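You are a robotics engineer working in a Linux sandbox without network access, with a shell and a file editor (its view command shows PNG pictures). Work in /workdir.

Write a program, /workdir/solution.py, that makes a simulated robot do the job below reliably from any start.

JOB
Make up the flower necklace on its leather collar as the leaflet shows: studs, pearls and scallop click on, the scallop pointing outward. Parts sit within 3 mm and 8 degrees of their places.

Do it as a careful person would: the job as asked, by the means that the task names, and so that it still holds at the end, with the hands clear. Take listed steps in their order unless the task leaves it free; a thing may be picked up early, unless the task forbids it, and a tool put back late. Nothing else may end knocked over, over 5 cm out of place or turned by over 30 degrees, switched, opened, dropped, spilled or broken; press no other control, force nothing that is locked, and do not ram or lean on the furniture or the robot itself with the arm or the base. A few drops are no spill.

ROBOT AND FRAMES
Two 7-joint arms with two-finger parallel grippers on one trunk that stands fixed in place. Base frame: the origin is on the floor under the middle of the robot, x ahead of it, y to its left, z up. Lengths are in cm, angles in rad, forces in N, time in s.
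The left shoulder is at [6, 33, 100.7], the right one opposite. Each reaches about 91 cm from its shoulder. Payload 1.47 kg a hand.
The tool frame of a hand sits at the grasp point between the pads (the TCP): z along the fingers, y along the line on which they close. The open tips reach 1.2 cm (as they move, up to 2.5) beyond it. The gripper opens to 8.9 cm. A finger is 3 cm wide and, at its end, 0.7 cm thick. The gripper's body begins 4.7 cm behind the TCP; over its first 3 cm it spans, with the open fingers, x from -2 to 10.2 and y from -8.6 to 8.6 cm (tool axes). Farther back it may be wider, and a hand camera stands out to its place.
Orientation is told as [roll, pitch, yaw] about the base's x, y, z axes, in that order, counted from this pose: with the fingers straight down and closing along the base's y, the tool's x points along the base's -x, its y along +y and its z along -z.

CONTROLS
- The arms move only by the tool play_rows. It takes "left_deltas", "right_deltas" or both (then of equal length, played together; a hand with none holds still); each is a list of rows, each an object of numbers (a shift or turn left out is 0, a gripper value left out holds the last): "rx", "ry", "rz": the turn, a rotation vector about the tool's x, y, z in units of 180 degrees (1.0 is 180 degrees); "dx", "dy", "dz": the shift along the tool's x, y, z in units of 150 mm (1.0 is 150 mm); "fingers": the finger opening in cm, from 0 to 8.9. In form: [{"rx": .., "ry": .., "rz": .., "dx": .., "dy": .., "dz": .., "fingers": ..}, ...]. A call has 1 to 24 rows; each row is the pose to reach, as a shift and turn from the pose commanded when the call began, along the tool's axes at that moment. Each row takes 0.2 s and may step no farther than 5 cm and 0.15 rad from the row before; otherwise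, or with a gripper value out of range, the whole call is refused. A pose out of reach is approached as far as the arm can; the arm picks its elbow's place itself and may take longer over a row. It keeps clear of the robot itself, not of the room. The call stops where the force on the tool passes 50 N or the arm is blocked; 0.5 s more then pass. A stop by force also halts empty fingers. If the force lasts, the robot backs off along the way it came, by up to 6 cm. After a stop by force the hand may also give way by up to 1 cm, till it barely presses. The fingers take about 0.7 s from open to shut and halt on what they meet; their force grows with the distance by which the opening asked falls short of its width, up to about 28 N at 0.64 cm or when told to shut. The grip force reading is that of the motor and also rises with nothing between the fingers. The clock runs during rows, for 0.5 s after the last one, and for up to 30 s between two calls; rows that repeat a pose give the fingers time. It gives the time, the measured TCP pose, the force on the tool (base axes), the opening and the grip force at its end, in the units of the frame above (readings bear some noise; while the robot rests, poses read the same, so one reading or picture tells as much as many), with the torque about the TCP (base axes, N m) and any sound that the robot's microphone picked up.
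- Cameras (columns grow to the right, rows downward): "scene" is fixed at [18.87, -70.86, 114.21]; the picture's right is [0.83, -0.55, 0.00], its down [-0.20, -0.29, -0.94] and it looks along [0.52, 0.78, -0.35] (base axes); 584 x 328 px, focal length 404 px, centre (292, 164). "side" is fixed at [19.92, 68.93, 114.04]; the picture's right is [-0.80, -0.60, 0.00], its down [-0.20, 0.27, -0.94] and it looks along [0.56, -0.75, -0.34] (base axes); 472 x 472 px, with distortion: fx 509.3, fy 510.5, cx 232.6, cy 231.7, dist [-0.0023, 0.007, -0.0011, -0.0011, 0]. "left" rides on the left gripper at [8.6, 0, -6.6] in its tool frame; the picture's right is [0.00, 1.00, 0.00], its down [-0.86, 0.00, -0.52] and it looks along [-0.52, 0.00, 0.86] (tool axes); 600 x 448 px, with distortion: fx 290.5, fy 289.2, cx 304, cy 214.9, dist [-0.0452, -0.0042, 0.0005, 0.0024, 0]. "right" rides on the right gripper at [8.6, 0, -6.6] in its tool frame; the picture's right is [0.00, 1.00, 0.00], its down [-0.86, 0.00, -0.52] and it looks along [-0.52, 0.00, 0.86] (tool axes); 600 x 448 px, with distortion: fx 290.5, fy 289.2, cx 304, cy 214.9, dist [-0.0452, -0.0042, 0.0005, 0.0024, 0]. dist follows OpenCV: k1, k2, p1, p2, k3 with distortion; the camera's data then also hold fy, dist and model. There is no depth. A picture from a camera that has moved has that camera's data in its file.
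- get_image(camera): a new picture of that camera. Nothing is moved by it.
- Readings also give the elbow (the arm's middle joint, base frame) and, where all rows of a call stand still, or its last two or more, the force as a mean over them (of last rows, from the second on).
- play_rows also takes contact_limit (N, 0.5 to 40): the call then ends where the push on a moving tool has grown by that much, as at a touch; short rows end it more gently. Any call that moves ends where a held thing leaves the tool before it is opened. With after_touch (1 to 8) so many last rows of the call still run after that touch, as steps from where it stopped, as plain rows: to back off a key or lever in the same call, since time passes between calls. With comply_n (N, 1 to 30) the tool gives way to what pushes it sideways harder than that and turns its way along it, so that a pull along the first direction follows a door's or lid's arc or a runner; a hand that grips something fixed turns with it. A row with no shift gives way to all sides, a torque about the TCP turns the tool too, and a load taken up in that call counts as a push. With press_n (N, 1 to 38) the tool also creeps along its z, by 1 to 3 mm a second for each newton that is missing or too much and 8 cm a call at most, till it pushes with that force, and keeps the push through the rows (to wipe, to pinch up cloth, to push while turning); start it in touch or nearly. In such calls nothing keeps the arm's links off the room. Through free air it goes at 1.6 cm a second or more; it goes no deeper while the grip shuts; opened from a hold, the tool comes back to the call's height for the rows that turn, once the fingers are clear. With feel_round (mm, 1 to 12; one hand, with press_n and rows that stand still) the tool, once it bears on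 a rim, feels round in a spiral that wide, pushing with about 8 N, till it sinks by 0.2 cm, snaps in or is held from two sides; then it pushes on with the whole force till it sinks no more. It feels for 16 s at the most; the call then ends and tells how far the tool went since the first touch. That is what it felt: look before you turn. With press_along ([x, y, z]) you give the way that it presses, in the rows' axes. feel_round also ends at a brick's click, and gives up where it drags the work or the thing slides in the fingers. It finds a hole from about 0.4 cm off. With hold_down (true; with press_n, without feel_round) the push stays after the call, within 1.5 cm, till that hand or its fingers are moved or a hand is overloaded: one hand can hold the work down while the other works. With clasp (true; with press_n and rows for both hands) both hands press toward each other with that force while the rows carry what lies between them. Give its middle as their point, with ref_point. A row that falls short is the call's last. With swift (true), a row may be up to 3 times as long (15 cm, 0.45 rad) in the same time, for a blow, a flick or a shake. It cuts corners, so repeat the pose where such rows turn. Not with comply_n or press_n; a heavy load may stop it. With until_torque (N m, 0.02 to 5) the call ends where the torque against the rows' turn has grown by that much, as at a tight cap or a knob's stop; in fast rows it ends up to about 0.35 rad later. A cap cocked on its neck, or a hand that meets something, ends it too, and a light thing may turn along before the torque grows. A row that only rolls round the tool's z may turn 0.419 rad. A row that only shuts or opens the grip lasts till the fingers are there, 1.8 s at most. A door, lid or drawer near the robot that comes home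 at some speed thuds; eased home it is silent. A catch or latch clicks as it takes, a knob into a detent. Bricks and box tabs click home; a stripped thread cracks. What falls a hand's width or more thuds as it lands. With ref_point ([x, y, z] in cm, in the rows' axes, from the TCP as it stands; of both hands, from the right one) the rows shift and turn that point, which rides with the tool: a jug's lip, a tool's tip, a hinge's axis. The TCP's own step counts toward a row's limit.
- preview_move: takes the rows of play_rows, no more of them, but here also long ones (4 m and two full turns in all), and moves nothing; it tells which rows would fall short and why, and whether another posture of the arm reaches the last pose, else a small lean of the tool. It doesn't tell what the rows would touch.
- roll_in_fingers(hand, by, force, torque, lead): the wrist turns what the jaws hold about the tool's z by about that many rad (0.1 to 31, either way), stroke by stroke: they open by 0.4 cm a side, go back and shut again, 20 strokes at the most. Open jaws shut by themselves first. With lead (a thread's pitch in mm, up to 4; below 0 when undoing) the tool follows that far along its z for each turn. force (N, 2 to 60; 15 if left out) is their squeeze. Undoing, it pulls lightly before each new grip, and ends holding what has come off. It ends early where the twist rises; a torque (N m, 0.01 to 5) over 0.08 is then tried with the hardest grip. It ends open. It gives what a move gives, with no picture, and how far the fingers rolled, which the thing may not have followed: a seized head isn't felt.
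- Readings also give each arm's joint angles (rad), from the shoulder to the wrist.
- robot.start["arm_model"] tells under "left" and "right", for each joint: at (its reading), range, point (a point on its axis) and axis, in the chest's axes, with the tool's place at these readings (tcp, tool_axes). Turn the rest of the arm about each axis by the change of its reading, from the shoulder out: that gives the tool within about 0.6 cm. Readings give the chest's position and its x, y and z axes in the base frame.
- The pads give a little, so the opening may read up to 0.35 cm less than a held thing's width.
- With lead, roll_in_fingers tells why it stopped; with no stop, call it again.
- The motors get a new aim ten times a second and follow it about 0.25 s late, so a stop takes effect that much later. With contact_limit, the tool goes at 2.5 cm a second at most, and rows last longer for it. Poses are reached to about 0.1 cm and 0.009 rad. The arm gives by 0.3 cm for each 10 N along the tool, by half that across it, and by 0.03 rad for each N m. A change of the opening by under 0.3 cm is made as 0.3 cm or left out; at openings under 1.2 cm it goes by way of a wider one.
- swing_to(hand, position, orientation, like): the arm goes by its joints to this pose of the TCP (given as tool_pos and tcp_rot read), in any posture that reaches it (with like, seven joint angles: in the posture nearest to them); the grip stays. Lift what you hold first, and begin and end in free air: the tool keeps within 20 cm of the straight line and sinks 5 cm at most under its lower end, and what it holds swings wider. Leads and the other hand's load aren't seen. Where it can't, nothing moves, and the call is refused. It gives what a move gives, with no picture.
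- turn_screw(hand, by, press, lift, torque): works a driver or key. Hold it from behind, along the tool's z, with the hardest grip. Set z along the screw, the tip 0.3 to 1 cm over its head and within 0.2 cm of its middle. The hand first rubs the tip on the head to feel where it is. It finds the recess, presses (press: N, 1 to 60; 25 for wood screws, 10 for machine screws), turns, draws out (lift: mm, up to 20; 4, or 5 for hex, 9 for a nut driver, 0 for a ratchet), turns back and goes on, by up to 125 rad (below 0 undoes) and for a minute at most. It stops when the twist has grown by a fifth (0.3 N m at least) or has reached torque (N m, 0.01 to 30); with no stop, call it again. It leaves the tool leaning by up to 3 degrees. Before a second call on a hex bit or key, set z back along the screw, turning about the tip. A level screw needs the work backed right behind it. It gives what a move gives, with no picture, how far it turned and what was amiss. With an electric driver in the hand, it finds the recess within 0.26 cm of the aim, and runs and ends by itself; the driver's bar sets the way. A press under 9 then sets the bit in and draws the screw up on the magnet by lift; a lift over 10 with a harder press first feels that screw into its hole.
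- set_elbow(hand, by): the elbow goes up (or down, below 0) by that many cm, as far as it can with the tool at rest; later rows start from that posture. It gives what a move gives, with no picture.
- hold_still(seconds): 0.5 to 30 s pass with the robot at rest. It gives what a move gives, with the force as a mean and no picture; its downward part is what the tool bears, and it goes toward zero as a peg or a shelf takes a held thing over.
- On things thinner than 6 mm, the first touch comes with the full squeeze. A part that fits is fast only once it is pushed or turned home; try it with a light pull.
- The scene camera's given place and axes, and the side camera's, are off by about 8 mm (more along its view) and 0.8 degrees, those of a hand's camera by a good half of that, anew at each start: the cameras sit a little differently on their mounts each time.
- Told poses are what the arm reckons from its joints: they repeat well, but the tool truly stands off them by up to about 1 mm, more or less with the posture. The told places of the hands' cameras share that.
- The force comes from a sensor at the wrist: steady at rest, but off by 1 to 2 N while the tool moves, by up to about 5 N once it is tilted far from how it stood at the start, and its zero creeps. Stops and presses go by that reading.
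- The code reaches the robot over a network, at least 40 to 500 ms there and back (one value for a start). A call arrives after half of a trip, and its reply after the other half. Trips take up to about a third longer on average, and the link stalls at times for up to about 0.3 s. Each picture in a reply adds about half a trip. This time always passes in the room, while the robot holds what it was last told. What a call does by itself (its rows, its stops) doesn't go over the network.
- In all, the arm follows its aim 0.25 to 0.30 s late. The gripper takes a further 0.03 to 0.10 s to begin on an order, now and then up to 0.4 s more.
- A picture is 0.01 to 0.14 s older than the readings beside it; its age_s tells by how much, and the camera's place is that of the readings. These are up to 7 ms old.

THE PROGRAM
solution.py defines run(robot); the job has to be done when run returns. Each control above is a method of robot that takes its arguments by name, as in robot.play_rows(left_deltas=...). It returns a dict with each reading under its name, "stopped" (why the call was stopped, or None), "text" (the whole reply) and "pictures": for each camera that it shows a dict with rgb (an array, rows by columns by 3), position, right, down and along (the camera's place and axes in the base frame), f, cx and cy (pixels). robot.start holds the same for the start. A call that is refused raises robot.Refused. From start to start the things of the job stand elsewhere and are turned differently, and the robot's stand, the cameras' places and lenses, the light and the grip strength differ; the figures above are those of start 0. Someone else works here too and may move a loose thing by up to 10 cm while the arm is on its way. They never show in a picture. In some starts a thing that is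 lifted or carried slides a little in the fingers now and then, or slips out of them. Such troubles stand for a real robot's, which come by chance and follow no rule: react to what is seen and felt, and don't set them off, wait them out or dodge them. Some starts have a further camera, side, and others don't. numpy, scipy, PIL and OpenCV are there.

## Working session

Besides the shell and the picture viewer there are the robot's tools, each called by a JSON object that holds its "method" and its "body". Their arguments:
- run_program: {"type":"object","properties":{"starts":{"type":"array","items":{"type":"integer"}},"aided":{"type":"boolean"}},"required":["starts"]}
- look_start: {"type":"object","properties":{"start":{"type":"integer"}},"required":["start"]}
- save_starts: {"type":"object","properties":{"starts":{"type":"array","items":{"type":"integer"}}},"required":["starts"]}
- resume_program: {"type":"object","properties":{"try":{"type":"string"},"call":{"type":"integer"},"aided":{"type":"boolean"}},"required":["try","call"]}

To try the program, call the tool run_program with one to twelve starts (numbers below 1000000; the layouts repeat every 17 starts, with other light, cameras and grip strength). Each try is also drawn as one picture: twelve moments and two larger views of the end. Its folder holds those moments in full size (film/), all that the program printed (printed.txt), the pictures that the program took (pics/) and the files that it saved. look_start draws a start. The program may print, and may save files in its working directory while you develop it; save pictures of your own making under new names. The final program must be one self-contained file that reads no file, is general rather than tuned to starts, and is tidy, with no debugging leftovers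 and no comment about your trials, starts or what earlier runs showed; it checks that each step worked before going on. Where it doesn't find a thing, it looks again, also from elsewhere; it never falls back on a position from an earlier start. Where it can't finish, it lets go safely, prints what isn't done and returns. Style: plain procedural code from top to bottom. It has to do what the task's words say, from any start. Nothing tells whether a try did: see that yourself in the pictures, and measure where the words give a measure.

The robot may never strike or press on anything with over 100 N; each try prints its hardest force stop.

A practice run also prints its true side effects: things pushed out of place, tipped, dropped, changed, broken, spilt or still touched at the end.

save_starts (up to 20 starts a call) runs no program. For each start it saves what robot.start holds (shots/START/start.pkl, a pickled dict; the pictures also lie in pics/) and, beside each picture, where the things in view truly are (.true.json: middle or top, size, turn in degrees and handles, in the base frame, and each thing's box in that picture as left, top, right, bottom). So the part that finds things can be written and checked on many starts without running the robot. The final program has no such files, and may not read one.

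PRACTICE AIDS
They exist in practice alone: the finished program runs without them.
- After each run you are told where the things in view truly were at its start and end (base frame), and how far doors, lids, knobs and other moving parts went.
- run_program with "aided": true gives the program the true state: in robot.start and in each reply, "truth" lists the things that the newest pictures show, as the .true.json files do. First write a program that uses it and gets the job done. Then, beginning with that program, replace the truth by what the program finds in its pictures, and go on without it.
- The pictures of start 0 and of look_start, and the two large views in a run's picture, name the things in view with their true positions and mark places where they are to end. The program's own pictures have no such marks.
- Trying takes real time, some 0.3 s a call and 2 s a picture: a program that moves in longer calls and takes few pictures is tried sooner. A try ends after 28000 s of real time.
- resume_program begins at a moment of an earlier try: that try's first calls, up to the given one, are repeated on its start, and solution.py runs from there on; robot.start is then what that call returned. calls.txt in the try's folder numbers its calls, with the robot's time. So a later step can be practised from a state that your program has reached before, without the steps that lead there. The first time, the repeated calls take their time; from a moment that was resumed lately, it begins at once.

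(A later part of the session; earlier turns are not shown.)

{"method": "run_program", "body": {"starts": [2001,2010,2012,2013,2014,2015,2016,2017,2018,2019,2020,2021], "aided": true}}

```text
start 2001: the program ran to its end; ended at 793 s after 426 calls; force stops 0; side effects: none; picture: runs/021_start2001/film.png
truly, at the start (base frame, cm): resin flower middle [67.0, 25.6, 75.2], turned -99.0 degrees; resin flower middle [76.7, -29.1, 75.2], turned -76.0 degrees; resin flower middle [59.1, 20.4, 75.2], turned -65.0 degrees; resin flower middle [74.9, 30.9, 75.2], turned -48.0 degrees; resin flower middle [62.0, -41.1, 75.2], turned -25.0 degrees; turquoise stud middle [61.0, 33.0, 75.5], turned -99.0 degrees; turquoise stud middle [66.0, 19.3, 75.5], turned -99.0 degrees; turquoise stud middle [62.7, -28.3, 75.5], turned -93.0 degrees; turquoise stud middle [69.4, -35.1, 75.5], turned -93.0 degrees; turquoise stud middle [76.4, -35.5, 75.5], turned -93.0 degrees; pearl middle [60.1, 26.7, 75.4], turned -99.0 degrees; pearl middle [68.0, 31.9, 75.4], turned -99.0 degrees; pearl middle [72.9, 18.2, 75.4], turned -99.0 degrees; pearl middle [62.4, -34.7, 75.4], turned -93.0 degrees; pearl middle [69.7, -28.7, 75.4], turned -93.0 degrees; pearl middle [76.0, -41.9, 75.4], turned -93.0 degrees
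truly, at the end (base frame, cm): resin flower middle [67.4, -3.1, 76.0], turned -89.0 degrees; resin flower middle [69.3, -8.0, 76.0], turned -89.0 degrees; resin flower middle [69.2, 1.8, 76.0], turned -89.0 degrees; resin flower middle [73.4, 4.6, 76.0], turned -89.0 degrees; resin flower middle [73.6, -10.7, 76.0], turned 32.0 degrees; turquoise stud middle [69.1, 1.8, 77.2], turned -129.0 degrees; turquoise stud middle [73.4, 4.6, 77.2], turned -106.0 degrees; turquoise stud middle [67.4, -3.1, 77.2], turned -77.0 degrees; turquoise stud middle [69.3, -8.0, 77.2], turned -70.0 degrees; turquoise stud middle [73.7, -10.6, 77.2], turned -77.0 degrees; pearl middle [69.7, 5.4, 76.3], turned -31.0 degrees; pearl middle [76.7, 3.9, 76.3], turned -140.0 degrees; pearl middle [64.9, 0.4, 76.3], turned -142.0 degrees; pearl middle [65.0, -6.8, 76.3], turned -39.0 degrees; pearl middle [70.0, -11.6, 76.3], turned -160.0 degrees; pearl middle [77.0, -9.8, 76.3], turned -28.0 degrees
The necklace is made up.

start 2010: the program ran to its end; ended at 741 s after 422 calls; force stops 0; side effects: none; picture: runs/021_start2010/film.png
truly, at the start (base frame, cm): resin flower middle [67.7, 25.8, 75.2], turned -92.0 degrees; resin flower middle [73.5, -25.3, 75.2], turned -80.0 degrees; resin flower middle [60.5, 19.7, 75.2], turned -58.0 degrees; resin flower middle [75.0, 31.9, 75.2], turned -41.0 degrees; resin flower middle [58.1, -36.4, 75.2], turned -29.0 degrees; turquoise stud middle [61.0, 32.5, 75.5], turned -92.0 degrees; turquoise stud middle [67.5, 19.4, 75.5], turned -92.0 degrees; turquoise stud middle [59.6, -23.7, 75.5], turned -97.0 degrees; turquoise stud middle [65.8, -30.8, 75.5], turned -97.0 degrees; turquoise stud middle [72.7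, -31.7, 75.5], turned -97.0 degrees; pearl middle [60.8, 26.1, 75.4], turned -92.0 degrees; pearl middle [68.0, 32.2, 75.4], turned -92.0 degrees; pearl middle [74.5, 19.1, 75.4], turned -92.0 degrees; pearl middle [58.8, -30.0, 75.4], turned -97.0 degrees; pearl middle [66.5, -24.5, 75.4], turned -97.0 degrees; pearl middle [72.0, -38.0, 75.4], turned -97.0 degrees
truly, at the end (base frame, cm): resin flower middle [67.4, -3.0, 76.0], turned -89.0 degrees; resin flower middle [69.2, -7.9, 76.0], turned -90.0 degrees; resin flower middle [69.2, 2.0, 76.0], turned -89.0 degrees; resin flower middle [73.5, 4.6, 76.0], turned -90.0 degrees; resin flower middle [73.4, -10.6, 76.0], turned 35.0 degrees; turquoise stud middle [69.1, 2.0, 77.2], turned -115.0 degrees; turquoise stud middle [73.4, 4.7, 77.2], turned -99.0 degrees; turquoise stud middle [67.3, -3.0, 77.2], turned -82.0 degrees; turquoise stud middle [69.2, -7.9, 77.2], turned -89.0 degrees; turquoise stud middle [73.5, -10.6, 77.2], turned -82.0 degrees; pearl middle [69.7, 5.5, 76.3], turned -29.0 degrees; pearl middle [76.8, 3.9, 76.3], turned -140.0 degrees; pearl middle [64.9, 0.6, 76.3], turned -128.0 degrees; pearl middle [64.9, -6.6, 76.3], turned -47.0 degrees; pearl middle [76.8, -9.8, 76.3], turned -44.0 degrees; pearl middle [69.8, -11.5, 76.3], turned -149.0 degrees
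The necklace is made up.

start 2012: the program ran to its end; ended at 734 s after 431 calls; force stops 0; side effects: none; picture: runs/021_start2012/film.png
truly, at the start (base frame, cm): resin flower middle [66.6, 27.3, 75.2], turned -80.0 degrees; resin flower middle [80.2, -28.1, 75.2], turned -89.0 degrees; resin flower middle [60.8, 19.8, 75.2], turned -46.0 degrees; resin flower middle [72.4, 34.8, 75.2], turned -29.0 degrees; resin flower middle [63.2, -36.4, 75.2], turned -38.0 degrees; turquoise stud middle [58.6, 32.4, 75.5], turned -80.0 degrees; turquoise stud middle [67.7, 21.0, 75.5], turned -80.0 degrees; turquoise stud middle [66.8, -24.1, 75.5], turned -106.0 degrees; turquoise stud middle [71.7, -32.3, 75.5], turned -106.0 degrees; turquoise stud middle [78.5, -34.2, 75.5], turned -106.0 degrees; pearl middle [59.7, 26.1, 75.4], turned -80.0 degrees; pearl middle [65.5, 33.6, 75.4], turned -80.0 degrees; pearl middle [74.6, 22.1, 75.4], turned -80.0 degrees; pearl middle [65.0, -30.3, 75.4], turned -106.0 degrees; pearl middle [73.5, -26.1, 75.4], turned -106.0 degrees; pearl middle [76.7, -40.4, 75.4], turned -106.0 degrees
truly, at the end (base frame, cm): resin flower middle [67.5, -3.1, 76.0], turned -90.0 degrees; resin flower middle [69.4, -8.0, 76.0], turned -90.0 degrees; resin flower middle [69.3, 1.8, 76.0], turned -30.0 degrees; resin flower middle [73.5, 4.6, 76.0], turned -89.0 degrees; resin flower middle [73.7, -10.6, 76.0], turned 31.0 degrees; turquoise stud middle [69.3, 1.9, 77.2], turned -97.0 degrees; turquoise stud middle [73.6, 4.6, 77.2], turned -95.0 degrees; turquoise stud middle [69.3, -8.0, 77.2], turned -91.0 degrees; turquoise stud middle [73.7, -10.7, 77.2], turned -92.0 degrees; turquoise stud middle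 [67.5, -3.1, 77.2], turned -84.0 degrees; pearl middle [65.0, 0.5, 76.3], turned -125.0 degrees; pearl middle [69.9, 5.4, 76.3], turned -19.0 degrees; pearl middle [76.9, 3.8, 76.3], turned -132.0 degrees; pearl middle [65.1, -6.7, 76.3], turned -54.0 degrees; pearl middle [77.0, -9.9, 76.3], turned -53.0 degrees; pearl middle [70.0, -11.6, 76.3], turned -160.0 degrees
The necklace is made up.

start 2013: the program ran to its end; ended at 741 s after 424 calls; force stops 0; side effects: none; picture: runs/021_start2013/film.png
truly, at the start (base frame, cm): resin flower middle [69.8, 24.4, 75.2], turned -98.0 degrees; resin flower middle [77.0, -27.3, 75.2], turned -59.0 degrees; resin flower middle [62.1, 19.0, 75.2], turned -64.0 degrees; resin flower middle [77.6, 29.8, 75.2], turned -47.0 degrees; resin flower middle [66.6, -43.2, 75.2], turned -8.0 degrees; turquoise stud middle [63.8, 31.7, 75.5], turned -98.0 degrees; turquoise stud middle [69.0, 18.1, 75.5], turned -98.0 degrees; turquoise stud middle [63.5, -30.8, 75.5], turned -76.0 degrees; turquoise stud middle [71.8, -35.3, 75.5], turned -76.0 degrees; turquoise stud middle [78.6, -33.5, 75.5], turned -76.0 degrees; pearl middle [62.9, 25.3, 75.4], turned -98.0 degrees; pearl middle [70.7, 30.8, 75.4], turned -98.0 degrees; pearl middle [75.9, 17.1, 75.4], turned -98.0 degrees; pearl middle [65.0, -37.0, 75.4], turned -76.0 degrees; pearl middle [70.3, -29.1, 75.4], turned -76.0 degrees; pearl middle [80.2, -39.8, 75.4], turned -76.0 degrees
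truly, at the end (base frame, cm): resin flower middle [67.5, -3.0, 76.0], turned -91.0 degrees; resin flower middle [69.3, -7.9, 76.0], turned -30.0 degrees; resin flower middle [69.4, 1.9, 76.0], turned -90.0 degrees; resin flower middle [73.7, 4.6, 76.0], turned -90.0 degrees; resin flower middle [73.6, -10.7, 76.0], turned 90.0 degrees; turquoise stud middle [73.7, 4.6, 77.2], turned -121.0 degrees; turquoise stud middle [69.3, 1.9, 77.2], turned -105.0 degrees; turquoise stud middle [69.2, -7.9, 77.2], turned -52.0 degrees; turquoise stud middle [73.5, -10.7, 77.2], turned -60.0 degrees; turquoise stud middle [67.5, -3.0, 77.2], turned -54.0 degrees; pearl middle [70.0, 5.5, 76.3], turned -31.0 degrees; pearl middle [77.0, 3.8, 76.3], turned -164.0 degrees; pearl middle [65.1, 0.6, 76.3], turned -136.0 degrees; pearl middle [65.0, -6.6, 76.3], turned -17.0 degrees; pearl middle [69.8, -11.5, 76.3], turned -136.0 degrees; pearl middle [76.9, -9.9, 76.3], turned -10.0 degrees
The necklace is made up.

start 2014: the program ran to its end; ended at 711 s after 422 calls; force stops 0; side effects: none; picture: runs/021_start2014/film.png
truly, at the start (base frame, cm): resin flower middle [69.2, 24.9, 75.2], turned -90.0 degrees; resin flower middle [74.4, -26.4, 75.2], turned -77.0 degrees; resin flower middle [62.2, 18.5, 75.2], turned -56.0 degrees; resin flower middle [76.2, 31.3, 75.2], turned -39.0 degrees; resin flower middle [59.5, -38.2, 75.2], turned -26.0 degrees; turquoise stud middle [62.2, 31.3, 75.5], turned -90.0 degrees; turquoise stud middle [69.2, 18.5, 75.5], turned -90.0 degrees; turquoise stud middle [60.4, -25.4, 75.5], turned -94.0 degrees; turquoise stud middle [66.9, -32.3, 75.5], turned -94.0 degrees; turquoise stud middle [73.9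, -32.8, 75.5], turned -94.0 degrees; pearl middle [62.2, 24.9, 75.4], turned -90.0 degrees; pearl middle [69.2, 31.3, 75.4], turned -90.0 degrees; pearl middle [76.2, 18.5, 75.4], turned -90.0 degrees; pearl middle [59.9, -31.8, 75.4], turned -94.0 degrees; pearl middle [67.4, -25.9, 75.4], turned -94.0 degrees; pearl middle [73.4, -39.2, 75.4], turned -94.0 degrees
truly, at the end (base frame, cm): resin flower middle [67.3, -2.9, 76.0], turned -90.0 degrees; resin flower middle [69.0, -7.9, 76.0], turned -91.0 degrees; resin flower middle [69.2, 2.0, 76.0], turned -90.0 degrees; resin flower middle [73.6, 4.6, 76.0], turned -90.0 degrees; resin flower middle [73.3, -10.7, 76.0], turned 29.0 degrees; turquoise stud middle [73.5, 4.6, 77.2], turned -114.0 degrees; turquoise stud middle [69.2, 2.0, 77.2], turned -97.0 degrees; turquoise stud middle [67.3, -2.9, 77.2], turned -74.0 degrees; turquoise stud middle [69.0, -7.9, 77.2], turned -73.0 degrees; turquoise stud middle [73.3, -10.7, 77.2], turned -80.0 degrees; pearl middle [69.9, 5.5, 76.3], turned -23.0 degrees; pearl middle [76.8, 3.7, 76.3], turned -151.0 degrees; pearl middle [64.9, 0.7, 76.3], turned -128.0 degrees; pearl middle [64.8, -6.5, 76.3], turned -43.0 degrees; pearl middle [76.6, -9.9, 76.3], turned -43.0 degrees; pearl middle [69.6, -11.5, 76.3], turned -148.0 degrees
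The necklace is made up.

start 2015: the program ran to its end; ended at 793 s after 428 calls; force stops 0; side effects: none; picture: runs/021_start2015/film.png
truly, at the start (base frame, cm): resin flower middle [74.2, 28.7, 75.2], turned -86.0 degrees; resin flower middle [72.8, -26.1, 75.2], turned -71.0 degrees; resin flower middle [67.8, 21.8, 75.2], turned -52.0 degrees; resin flower middle [80.7, 35.6, 75.2], turned -35.0 degrees; resin flower middle [59.2, -39.3, 75.2], turned -20.0 degrees; turquoise stud middle [66.8, 34.5, 75.5], turned -86.0 degrees; turquoise stud middle [74.7, 22.3, 75.5], turned -86.0 degrees; turquoise stud middle [58.8, -26.5, 75.5], turned -88.0 degrees; turquoise stud middle [66.0, -32.7, 75.5], turned -88.0 degrees; turquoise stud middle [73.0, -32.5, 75.5], turned -88.0 degrees; pearl middle [67.3, 28.2, 75.4], turned -86.0 degrees; pearl middle [73.8, 35.1, 75.4], turned -86.0 degrees; pearl middle [81.7, 22.9, 75.4], turned -86.0 degrees; pearl middle [59.0, -32.9, 75.4], turned -88.0 degrees; pearl middle [65.8, -26.3, 75.4], turned -88.0 degrees; pearl middle [73.2, -38.9, 75.4], turned -88.0 degrees
truly, at the end (base frame, cm): resin flower middle [67.5, -2.9, 76.0], turned -91.0 degrees; resin flower middle [69.2, -7.9, 76.0], turned -91.0 degrees; resin flower middle [69.4, 2.0, 76.0], turned -91.0 degrees; resin flower middle [73.8, 4.6, 76.0], turned -90.0 degrees; resin flower middle [73.4, -10.6, 76.0], turned 33.0 degrees; turquoise stud middle [69.4, 2.0, 77.2], turned -105.0 degrees; turquoise stud middle [73.8, 4.6, 77.2], turned -100.0 degrees; turquoise stud middle [67.5, -2.9, 77.2], turned -68.0 degrees; turquoise stud middle [69.2, -7.9, 77.2], turned -67.0 degrees; turquoise stud middle [73.5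, -10.6, 77.2], turned -73.0 degrees; pearl middle [70.1, 5.5, 76.3], turned -12.0 degrees; pearl middle [77.1, 3.8, 76.3], turned -147.0 degrees; pearl middle [65.1, 0.7, 76.3], turned -133.0 degrees; pearl middle [76.8, -9.9, 76.3], turned -30.0 degrees; pearl middle [65.0, -6.4, 76.3], turned -45.0 degrees; pearl middle [69.8, -11.4, 76.3], turned -141.0 degrees
The necklace is made up.

start 2016: the program ran to its end; ended at 774 s after 428 calls; force stops 0; side effects: none; picture: runs/021_start2016/film.png
truly, at the start (base frame, cm): resin flower middle [70.3, 26.3, 75.2], turned -75.0 degrees; resin flower middle [76.0, -32.2, 75.2], turned -94.0 degrees; resin flower middle [65.2, 18.3, 75.2], turned -41.0 degrees; resin flower middle [75.4, 34.3, 75.2], turned -24.0 degrees; resin flower middle [58.4, -39.3, 75.2], turned -43.0 degrees; turquoise stud middle [61.9, 30.6, 75.5], turned -75.0 degrees; turquoise stud middle [72.0, 20.1, 75.5], turned -75.0 degrees; turquoise stud middle [62.9, -27.3, 75.5], turned -111.0 degrees; turquoise stud middle [67.2, -35.7, 75.5], turned -111.0 degrees; turquoise stud middle [73.8, -38.2, 75.5], turned -111.0 degrees; pearl middle [63.5, 24.4, 75.4], turned -75.0 degrees; pearl middle [68.6, 32.5, 75.4], turned -75.0 degrees; pearl middle [78.7, 22.0, 75.4], turned -75.0 degrees; pearl middle [60.7, -33.3, 75.4], turned -111.0 degrees; pearl middle [69.5, -29.7, 75.4], turned -111.0 degrees; pearl middle [71.5, -44.2, 75.4], turned -111.0 degrees
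truly, at the end (base frame, cm): resin flower middle [67.5, -3.0, 76.0], turned -90.0 degrees; resin flower middle [69.2, -7.9, 76.0], turned -91.0 degrees; resin flower middle [69.4, 2.0, 76.0], turned -90.0 degrees; resin flower middle [73.7, 4.6, 76.0], turned -90.0 degrees; resin flower middle [73.5, -10.7, 76.0], turned 30.0 degrees; turquoise stud middle [69.3, 1.9, 77.2], turned -98.0 degrees; turquoise stud middle [73.7, 4.6, 77.2], turned -92.0 degrees; turquoise stud middle [67.5, -3.0, 77.2], turned -89.0 degrees; turquoise stud middle [69.2, -7.9, 77.2], turned -88.0 degrees; turquoise stud middle [73.5, -10.7, 77.2], turned -81.0 degrees; pearl middle [65.1, 0.6, 76.3], turned -121.0 degrees; pearl middle [70.0, 5.5, 76.3], turned -15.0 degrees; pearl middle [77.0, 3.8, 76.3], turned -129.0 degrees; pearl middle [65.0, -6.6, 76.3], turned -59.0 degrees; pearl middle [69.8, -11.5, 76.3], turned -172.0 degrees; pearl middle [76.9, -9.9, 76.3], turned -44.0 degrees
The necklace is made up.

start 2017: the program ran to its end; ended at 726 s after 426 calls; force stops 0; side effects: none; picture: runs/021_start2017/film.png
truly, at the start (base frame, cm): resin flower middle [69.7, 26.4, 75.2], turned -79.0 degrees; resin flower middle [79.2, -28.6, 75.2], turned -81.0 degrees; resin flower middle [64.1, 18.8, 75.2], turned -45.0 degrees; resin flower middle [75.4, 34.0, 75.2], turned -28.0 degrees; resin flower middle [63.7, -39.4, 75.2], turned -30.0 degrees; turquoise stud middle [61.6, 31.3, 75.5], turned -79.0 degrees; turquoise stud middle [70.9, 20.1, 75.5], turned -79.0 degrees; turquoise stud middle [65.4, -26.7, 75.5], turned -98.0 degrees; turquoise stud middle [71.5, -34.0, 75.5], turned -98.0 degrees; turquoise stud middle [78.4, -34.9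, 75.5], turned -98.0 degrees; pearl middle [62.8, 25.0, 75.4], turned -79.0 degrees; pearl middle [68.5, 32.7, 75.4], turned -79.0 degrees; pearl middle [77.8, 21.4, 75.4], turned -79.0 degrees; pearl middle [64.5, -33.1, 75.4], turned -98.0 degrees; pearl middle [72.3, -27.6, 75.4], turned -98.0 degrees; pearl middle [77.6, -41.3, 75.4], turned -98.0 degrees
truly, at the end (base frame, cm): resin flower middle [67.4, -2.9, 76.0], turned -91.0 degrees; resin flower middle [69.1, -7.8, 76.0], turned -91.0 degrees; resin flower middle [69.3, 2.0, 76.0], turned -91.0 degrees; resin flower middle [73.7, 4.6, 76.0], turned -90.0 degrees; resin flower middle [73.4, -10.6, 76.0], turned 31.0 degrees; turquoise stud middle [69.3, 2.0, 77.2], turned -104.0 degrees; turquoise stud middle [73.7, 4.6, 77.2], turned -90.0 degrees; turquoise stud middle [69.1, -7.8, 77.2], turned -85.0 degrees; turquoise stud middle [73.3, -10.6, 77.2], turned -84.0 degrees; turquoise stud middle [67.4, -2.9, 77.2], turned -77.0 degrees; pearl middle [65.0, 0.8, 76.3], turned -125.0 degrees; pearl middle [70.0, 5.6, 76.3], turned -19.0 degrees; pearl middle [77.0, 3.8, 76.3], turned -132.0 degrees; pearl middle [64.9, -6.4, 76.3], turned -46.0 degrees; pearl middle [76.7, -9.9, 76.3], turned -47.0 degrees; pearl middle [69.6, -11.4, 76.3], turned -151.0 degrees
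Not done: the stud at (-4.3, 0.0) on the collar is not in place.

start 2018: the program ran to its end; ended at 835 s after 448 calls; force stops 0; side effects: none; picture: runs/021_start2018/film.png
truly, at the start (base frame, cm): resin flower middle [67.0, 25.6, 75.2], turned -99.0 degrees; resin flower middle [76.7, -29.1, 75.2], turned -76.0 degrees; resin flower middle [59.1, 20.4, 75.2], turned -65.0 degrees; resin flower middle [74.9, 30.9, 75.2], turned -48.0 degrees; resin flower middle [62.0, -41.1, 75.2], turned -25.0 degrees; turquoise stud middle [61.0, 33.0, 75.5], turned -99.0 degrees; turquoise stud middle [66.0, 19.3, 75.5], turned -99.0 degrees; turquoise stud middle [62.7, -28.3, 75.5], turned -93.0 degrees; turquoise stud middle [69.4, -35.1, 75.5], turned -93.0 degrees; turquoise stud middle [76.4, -35.5, 75.5], turned -93.0 degrees; pearl middle [60.1, 26.7, 75.4], turned -99.0 degrees; pearl middle [68.0, 31.9, 75.4], turned -99.0 degrees; pearl middle [72.9, 18.2, 75.4], turned -99.0 degrees; pearl middle [62.4, -34.7, 75.4], turned -93.0 degrees; pearl middle [69.7, -28.7, 75.4], turned -93.0 degrees; pearl middle [76.0, -41.9, 75.4], turned -93.0 degrees
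truly, at the end (base frame, cm): resin flower middle [67.4, -3.1, 76.0], turned -89.0 degrees; resin flower middle [69.3, -8.0, 76.0], turned -89.0 degrees; resin flower middle [69.2, 1.8, 76.0], turned -89.0 degrees; resin flower middle [73.4, 4.5, 76.0], turned -88.0 degrees; resin flower middle [73.7, -10.7, 76.0], turned 31.0 degrees; turquoise stud middle [69.2, 1.8, 77.2], turned -121.0 degrees; turquoise stud middle [73.5, 4.5, 77.2], turned -106.0 degrees; turquoise stud middle [67.4, -3.2, 77.2], turned -73.0 degrees; turquoise stud middle [69.3, -8.1, 77.2], turned -70.0 degrees; turquoise stud middle [73.7, -10.7, 77.2], turned -78.0 degrees; pearl middle [69.7, 5.4, 76.3], turned 45.0 degrees; pearl middle [76.8, 3.8, 76.3], turned -174.0 degrees; pearl middle [65.0, 0.4, 76.3], turned -135.0 degrees; pearl middle [65.1, -6.8, 76.3], turned -40.0 degrees; pearl middle [70.0, -11.6, 76.3], turned -161.0 degrees; pearl middle [77.0, -9.9, 76.3], turned -25.0 degrees
The necklace is made up.

start 2019: the program ran to its end; ended at 729 s after 419 calls; force stops 0; side effects: none; picture: runs/021_start2019/film.png
truly, at the start (base frame, cm): resin flower middle [71.0, 27.5, 75.2], turned -98.0 degrees; resin flower middle [73.1, -26.8, 75.2], turned -73.0 degrees; resin flower middle [63.2, 22.1, 75.2], turned -64.0 degrees; resin flower middle [78.8, 32.9, 75.2], turned -47.0 degrees; resin flower middle [59.1, -39.5, 75.2], turned -22.0 degrees; turquoise stud middle [64.9, 34.7, 75.5], turned -98.0 degrees; turquoise stud middle [70.2, 21.1, 75.5], turned -98.0 degrees; turquoise stud middle [59.1, -26.7, 75.5], turned -90.0 degrees; turquoise stud middle [66.1, -33.1, 75.5], turned -90.0 degrees; turquoise stud middle [73.1,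 -33.2, 75.5], turned -90.0 degrees; pearl middle [64.1, 28.4, 75.4], turned -98.0 degrees; pearl middle [71.9, 33.8, 75.4], turned -98.0 degrees; pearl middle [77.1, 20.2, 75.4], turned -98.0 degrees; pearl middle [59.1, -33.1, 75.4], turned -90.0 degrees; pearl middle [66.1, -26.7, 75.4], turned -90.0 degrees; pearl middle [73.1, -39.6, 75.4], turned -90.0 degrees
truly, at the end (base frame, cm): resin flower middle [67.4, -3.1, 76.0], turned -90.0 degrees; resin flower middle [69.1, -8.0, 76.0], turned -90.0 degrees; resin flower middle [69.2, 1.9, 76.0], turned -89.0 degrees; resin flower middle [73.5, 4.5, 76.0], turned -90.0 degrees; resin flower middle [73.4, -10.8, 76.0], turned 31.0 degrees; turquoise stud middle [69.1, 1.8, 77.2], turned -121.0 degrees; turquoise stud middle [73.5, 4.5, 77.2], turned -113.0 degrees; turquoise stud middle [67.3, -3.1, 77.2], turned -73.0 degrees; turquoise stud middle [69.1, -8.1, 77.2], turned -67.0 degrees; turquoise stud middle [73.4, -10.7, 77.2], turned -76.0 degrees; pearl middle [69.8, 5.4, 76.3], turned -30.0 degrees; pearl middle [76.8, 3.7, 76.3], turned -159.0 degrees; pearl middle [64.9, 0.5, 76.3], turned -142.0 degrees; pearl middle [76.7, -10.0, 76.3], turned -31.0 degrees; pearl middle [64.9, -6.7, 76.3], turned -46.0 degrees; pearl middle [69.7, -11.6, 76.3], turned -142.0 degrees
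The necklace is made up.

start 2020: the program ran to its end; ended at 740 s after 448 calls; force stops 0; side effects: none; picture: runs/021_start2020/film.png
truly, at the start (base frame, cm): resin flower middle [67.5, 26.7, 75.2], turned -100.0 degrees; resin flower middle [76.7, -32.8, 75.2], turned -97.0 degrees; resin flower middle [59.4, 21.7, 75.2], turned -66.0 degrees; resin flower middle [75.5, 31.8, 75.2], turned -49.0 degrees; resin flower middle [58.7, -38.7, 75.2], turned -46.0 degrees; turquoise stud middle [61.7, 34.3, 75.5], turned -100.0 degrees; turquoise stud middle [66.3, 20.4, 75.5], turned -100.0 degrees; turquoise stud middle [64.0, -27.1, 75.5], turned -114.0 degrees; turquoise stud middle [67.7, -35.8, 75.5], turned -114.0 degrees; turquoise stud middle [74.1, -38.7, 75.5], turned -114.0 degrees; pearl middle [60.6, 28.0, 75.4], turned -100.0 degrees; pearl middle [68.6, 33.0, 75.4], turned -100.0 degrees; pearl middle [73.2, 19.2, 75.4], turned -100.0 degrees; pearl middle [61.3, -32.9, 75.4], turned -114.0 degrees; pearl middle [70.4, -30.0, 75.4], turned -114.0 degrees; pearl middle [71.5, -44.5, 75.4], turned -114.0 degrees
truly, at the end (base frame, cm): resin flower middle [67.4, -3.0, 76.0], turned -91.0 degrees; resin flower middle [69.1, -7.9, 76.0], turned -91.0 degrees; resin flower middle [69.2, 1.9, 76.0], turned -87.0 degrees; resin flower middle [73.7, 4.5, 76.0], turned -91.0 degrees; resin flower middle [73.4, -10.7, 76.0], turned 89.0 degrees; turquoise stud middle [69.3, 1.9, 77.2], turned -134.0 degrees; turquoise stud middle [73.6, 4.5, 77.2], turned -109.0 degrees; turquoise stud middle [67.4, -3.0, 77.2], turned -92.0 degrees; turquoise stud middle [69.1, -8.0, 77.2], turned -93.0 degrees; turquoise stud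 middle [73.4, -10.7, 77.2], turned -86.0 degrees; pearl middle [70.0, 5.5, 76.3], turned -44.0 degrees; pearl middle [76.9, 3.7, 76.3], turned -166.0 degrees; pearl middle [65.0, 0.6, 76.3], turned -138.0 degrees; pearl middle [64.9, -6.5, 76.3], turned -63.0 degrees; pearl middle [69.6, -11.5, 76.3], turned -175.0 degrees; pearl middle [76.7, -10.0, 76.3], turned -55.0 degrees
The necklace is made up.

start 2021: the program ran to its end; ended at 765 s after 442 calls; force stops 0; side effects: none; picture: runs/021_start2021/film.png
truly, at the start (base frame, cm): resin flower middle [73.5, 29.1, 75.2], turned -65.0 degrees; resin flower middle [75.7, -27.2, 75.2], turned -54.0 degrees; resin flower middle [69.9, 20.3, 75.2], turned -31.0 degrees; resin flower middle [77.2, 37.8, 75.2], turned -14.0 degrees; resin flower middle [66.5, -43.8, 75.2], turned -3.0 degrees; turquoise stud middle [64.5, 31.9, 75.5], turned -65.0 degrees; turquoise stud middle [76.2, 23.3, 75.5], turned -65.0 degrees; turquoise stud middle [62.4, -31.7, 75.5], turned -71.0 degrees; turquoise stud middle [71.1, -35.5, 75.5], turned -71.0 degrees; turquoise stud middle [77.7, -33.3, 75.5], turned -71.0 degrees; pearl middle [67.2, 26.1, 75.4], turned -65.0 degrees; pearl middle [70.8, 34.9, 75.4], turned -65.0 degrees; pearl middle [82.6, 26.2, 75.4], turned -65.0 degrees; pearl middle [64.4, -37.8, 75.4], turned -71.0 degrees; pearl middle [69.0, -29.4, 75.4], turned -71.0 degrees; pearl middle [79.8, -39.3, 75.4], turned -71.0 degrees
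truly, at the end (base frame, cm): resin flower middle [67.4, -2.8, 76.0], turned -92.0 degrees; resin flower middle [69.0, -7.8, 76.0], turned -32.0 degrees; resin flower middle [69.4, 2.1, 76.0], turned -92.0 degrees; resin flower middle [73.8, 4.5, 76.0], turned -93.0 degrees; resin flower middle [73.2, -10.7, 76.0], turned 87.0 degrees; turquoise stud middle [69.4, 2.0, 77.2], turned -90.0 degrees; turquoise stud middle [73.8, 4.6, 77.2], turned -83.0 degrees; turquoise stud middle [69.0, -7.8, 77.2], turned -50.0 degrees; turquoise stud middle [73.2, -10.6, 77.2], turned -52.0 degrees; turquoise stud middle [67.4, -2.8, 77.2], turned -44.0 degrees; pearl middle [65.1, 0.8, 76.3], turned -107.0 degrees; pearl middle [70.1, 5.6, 76.3], turned -9.0 degrees; pearl middle [77.1, 3.7, 76.3], turned -121.0 degrees; pearl middle [69.5, -11.4, 76.3], turned -125.0 degrees; pearl middle [64.8, -6.3, 76.3], turned -20.0 degrees; pearl middle [76.6, -10.0, 76.3], turned -7.0 degrees
The necklace is made up.
```

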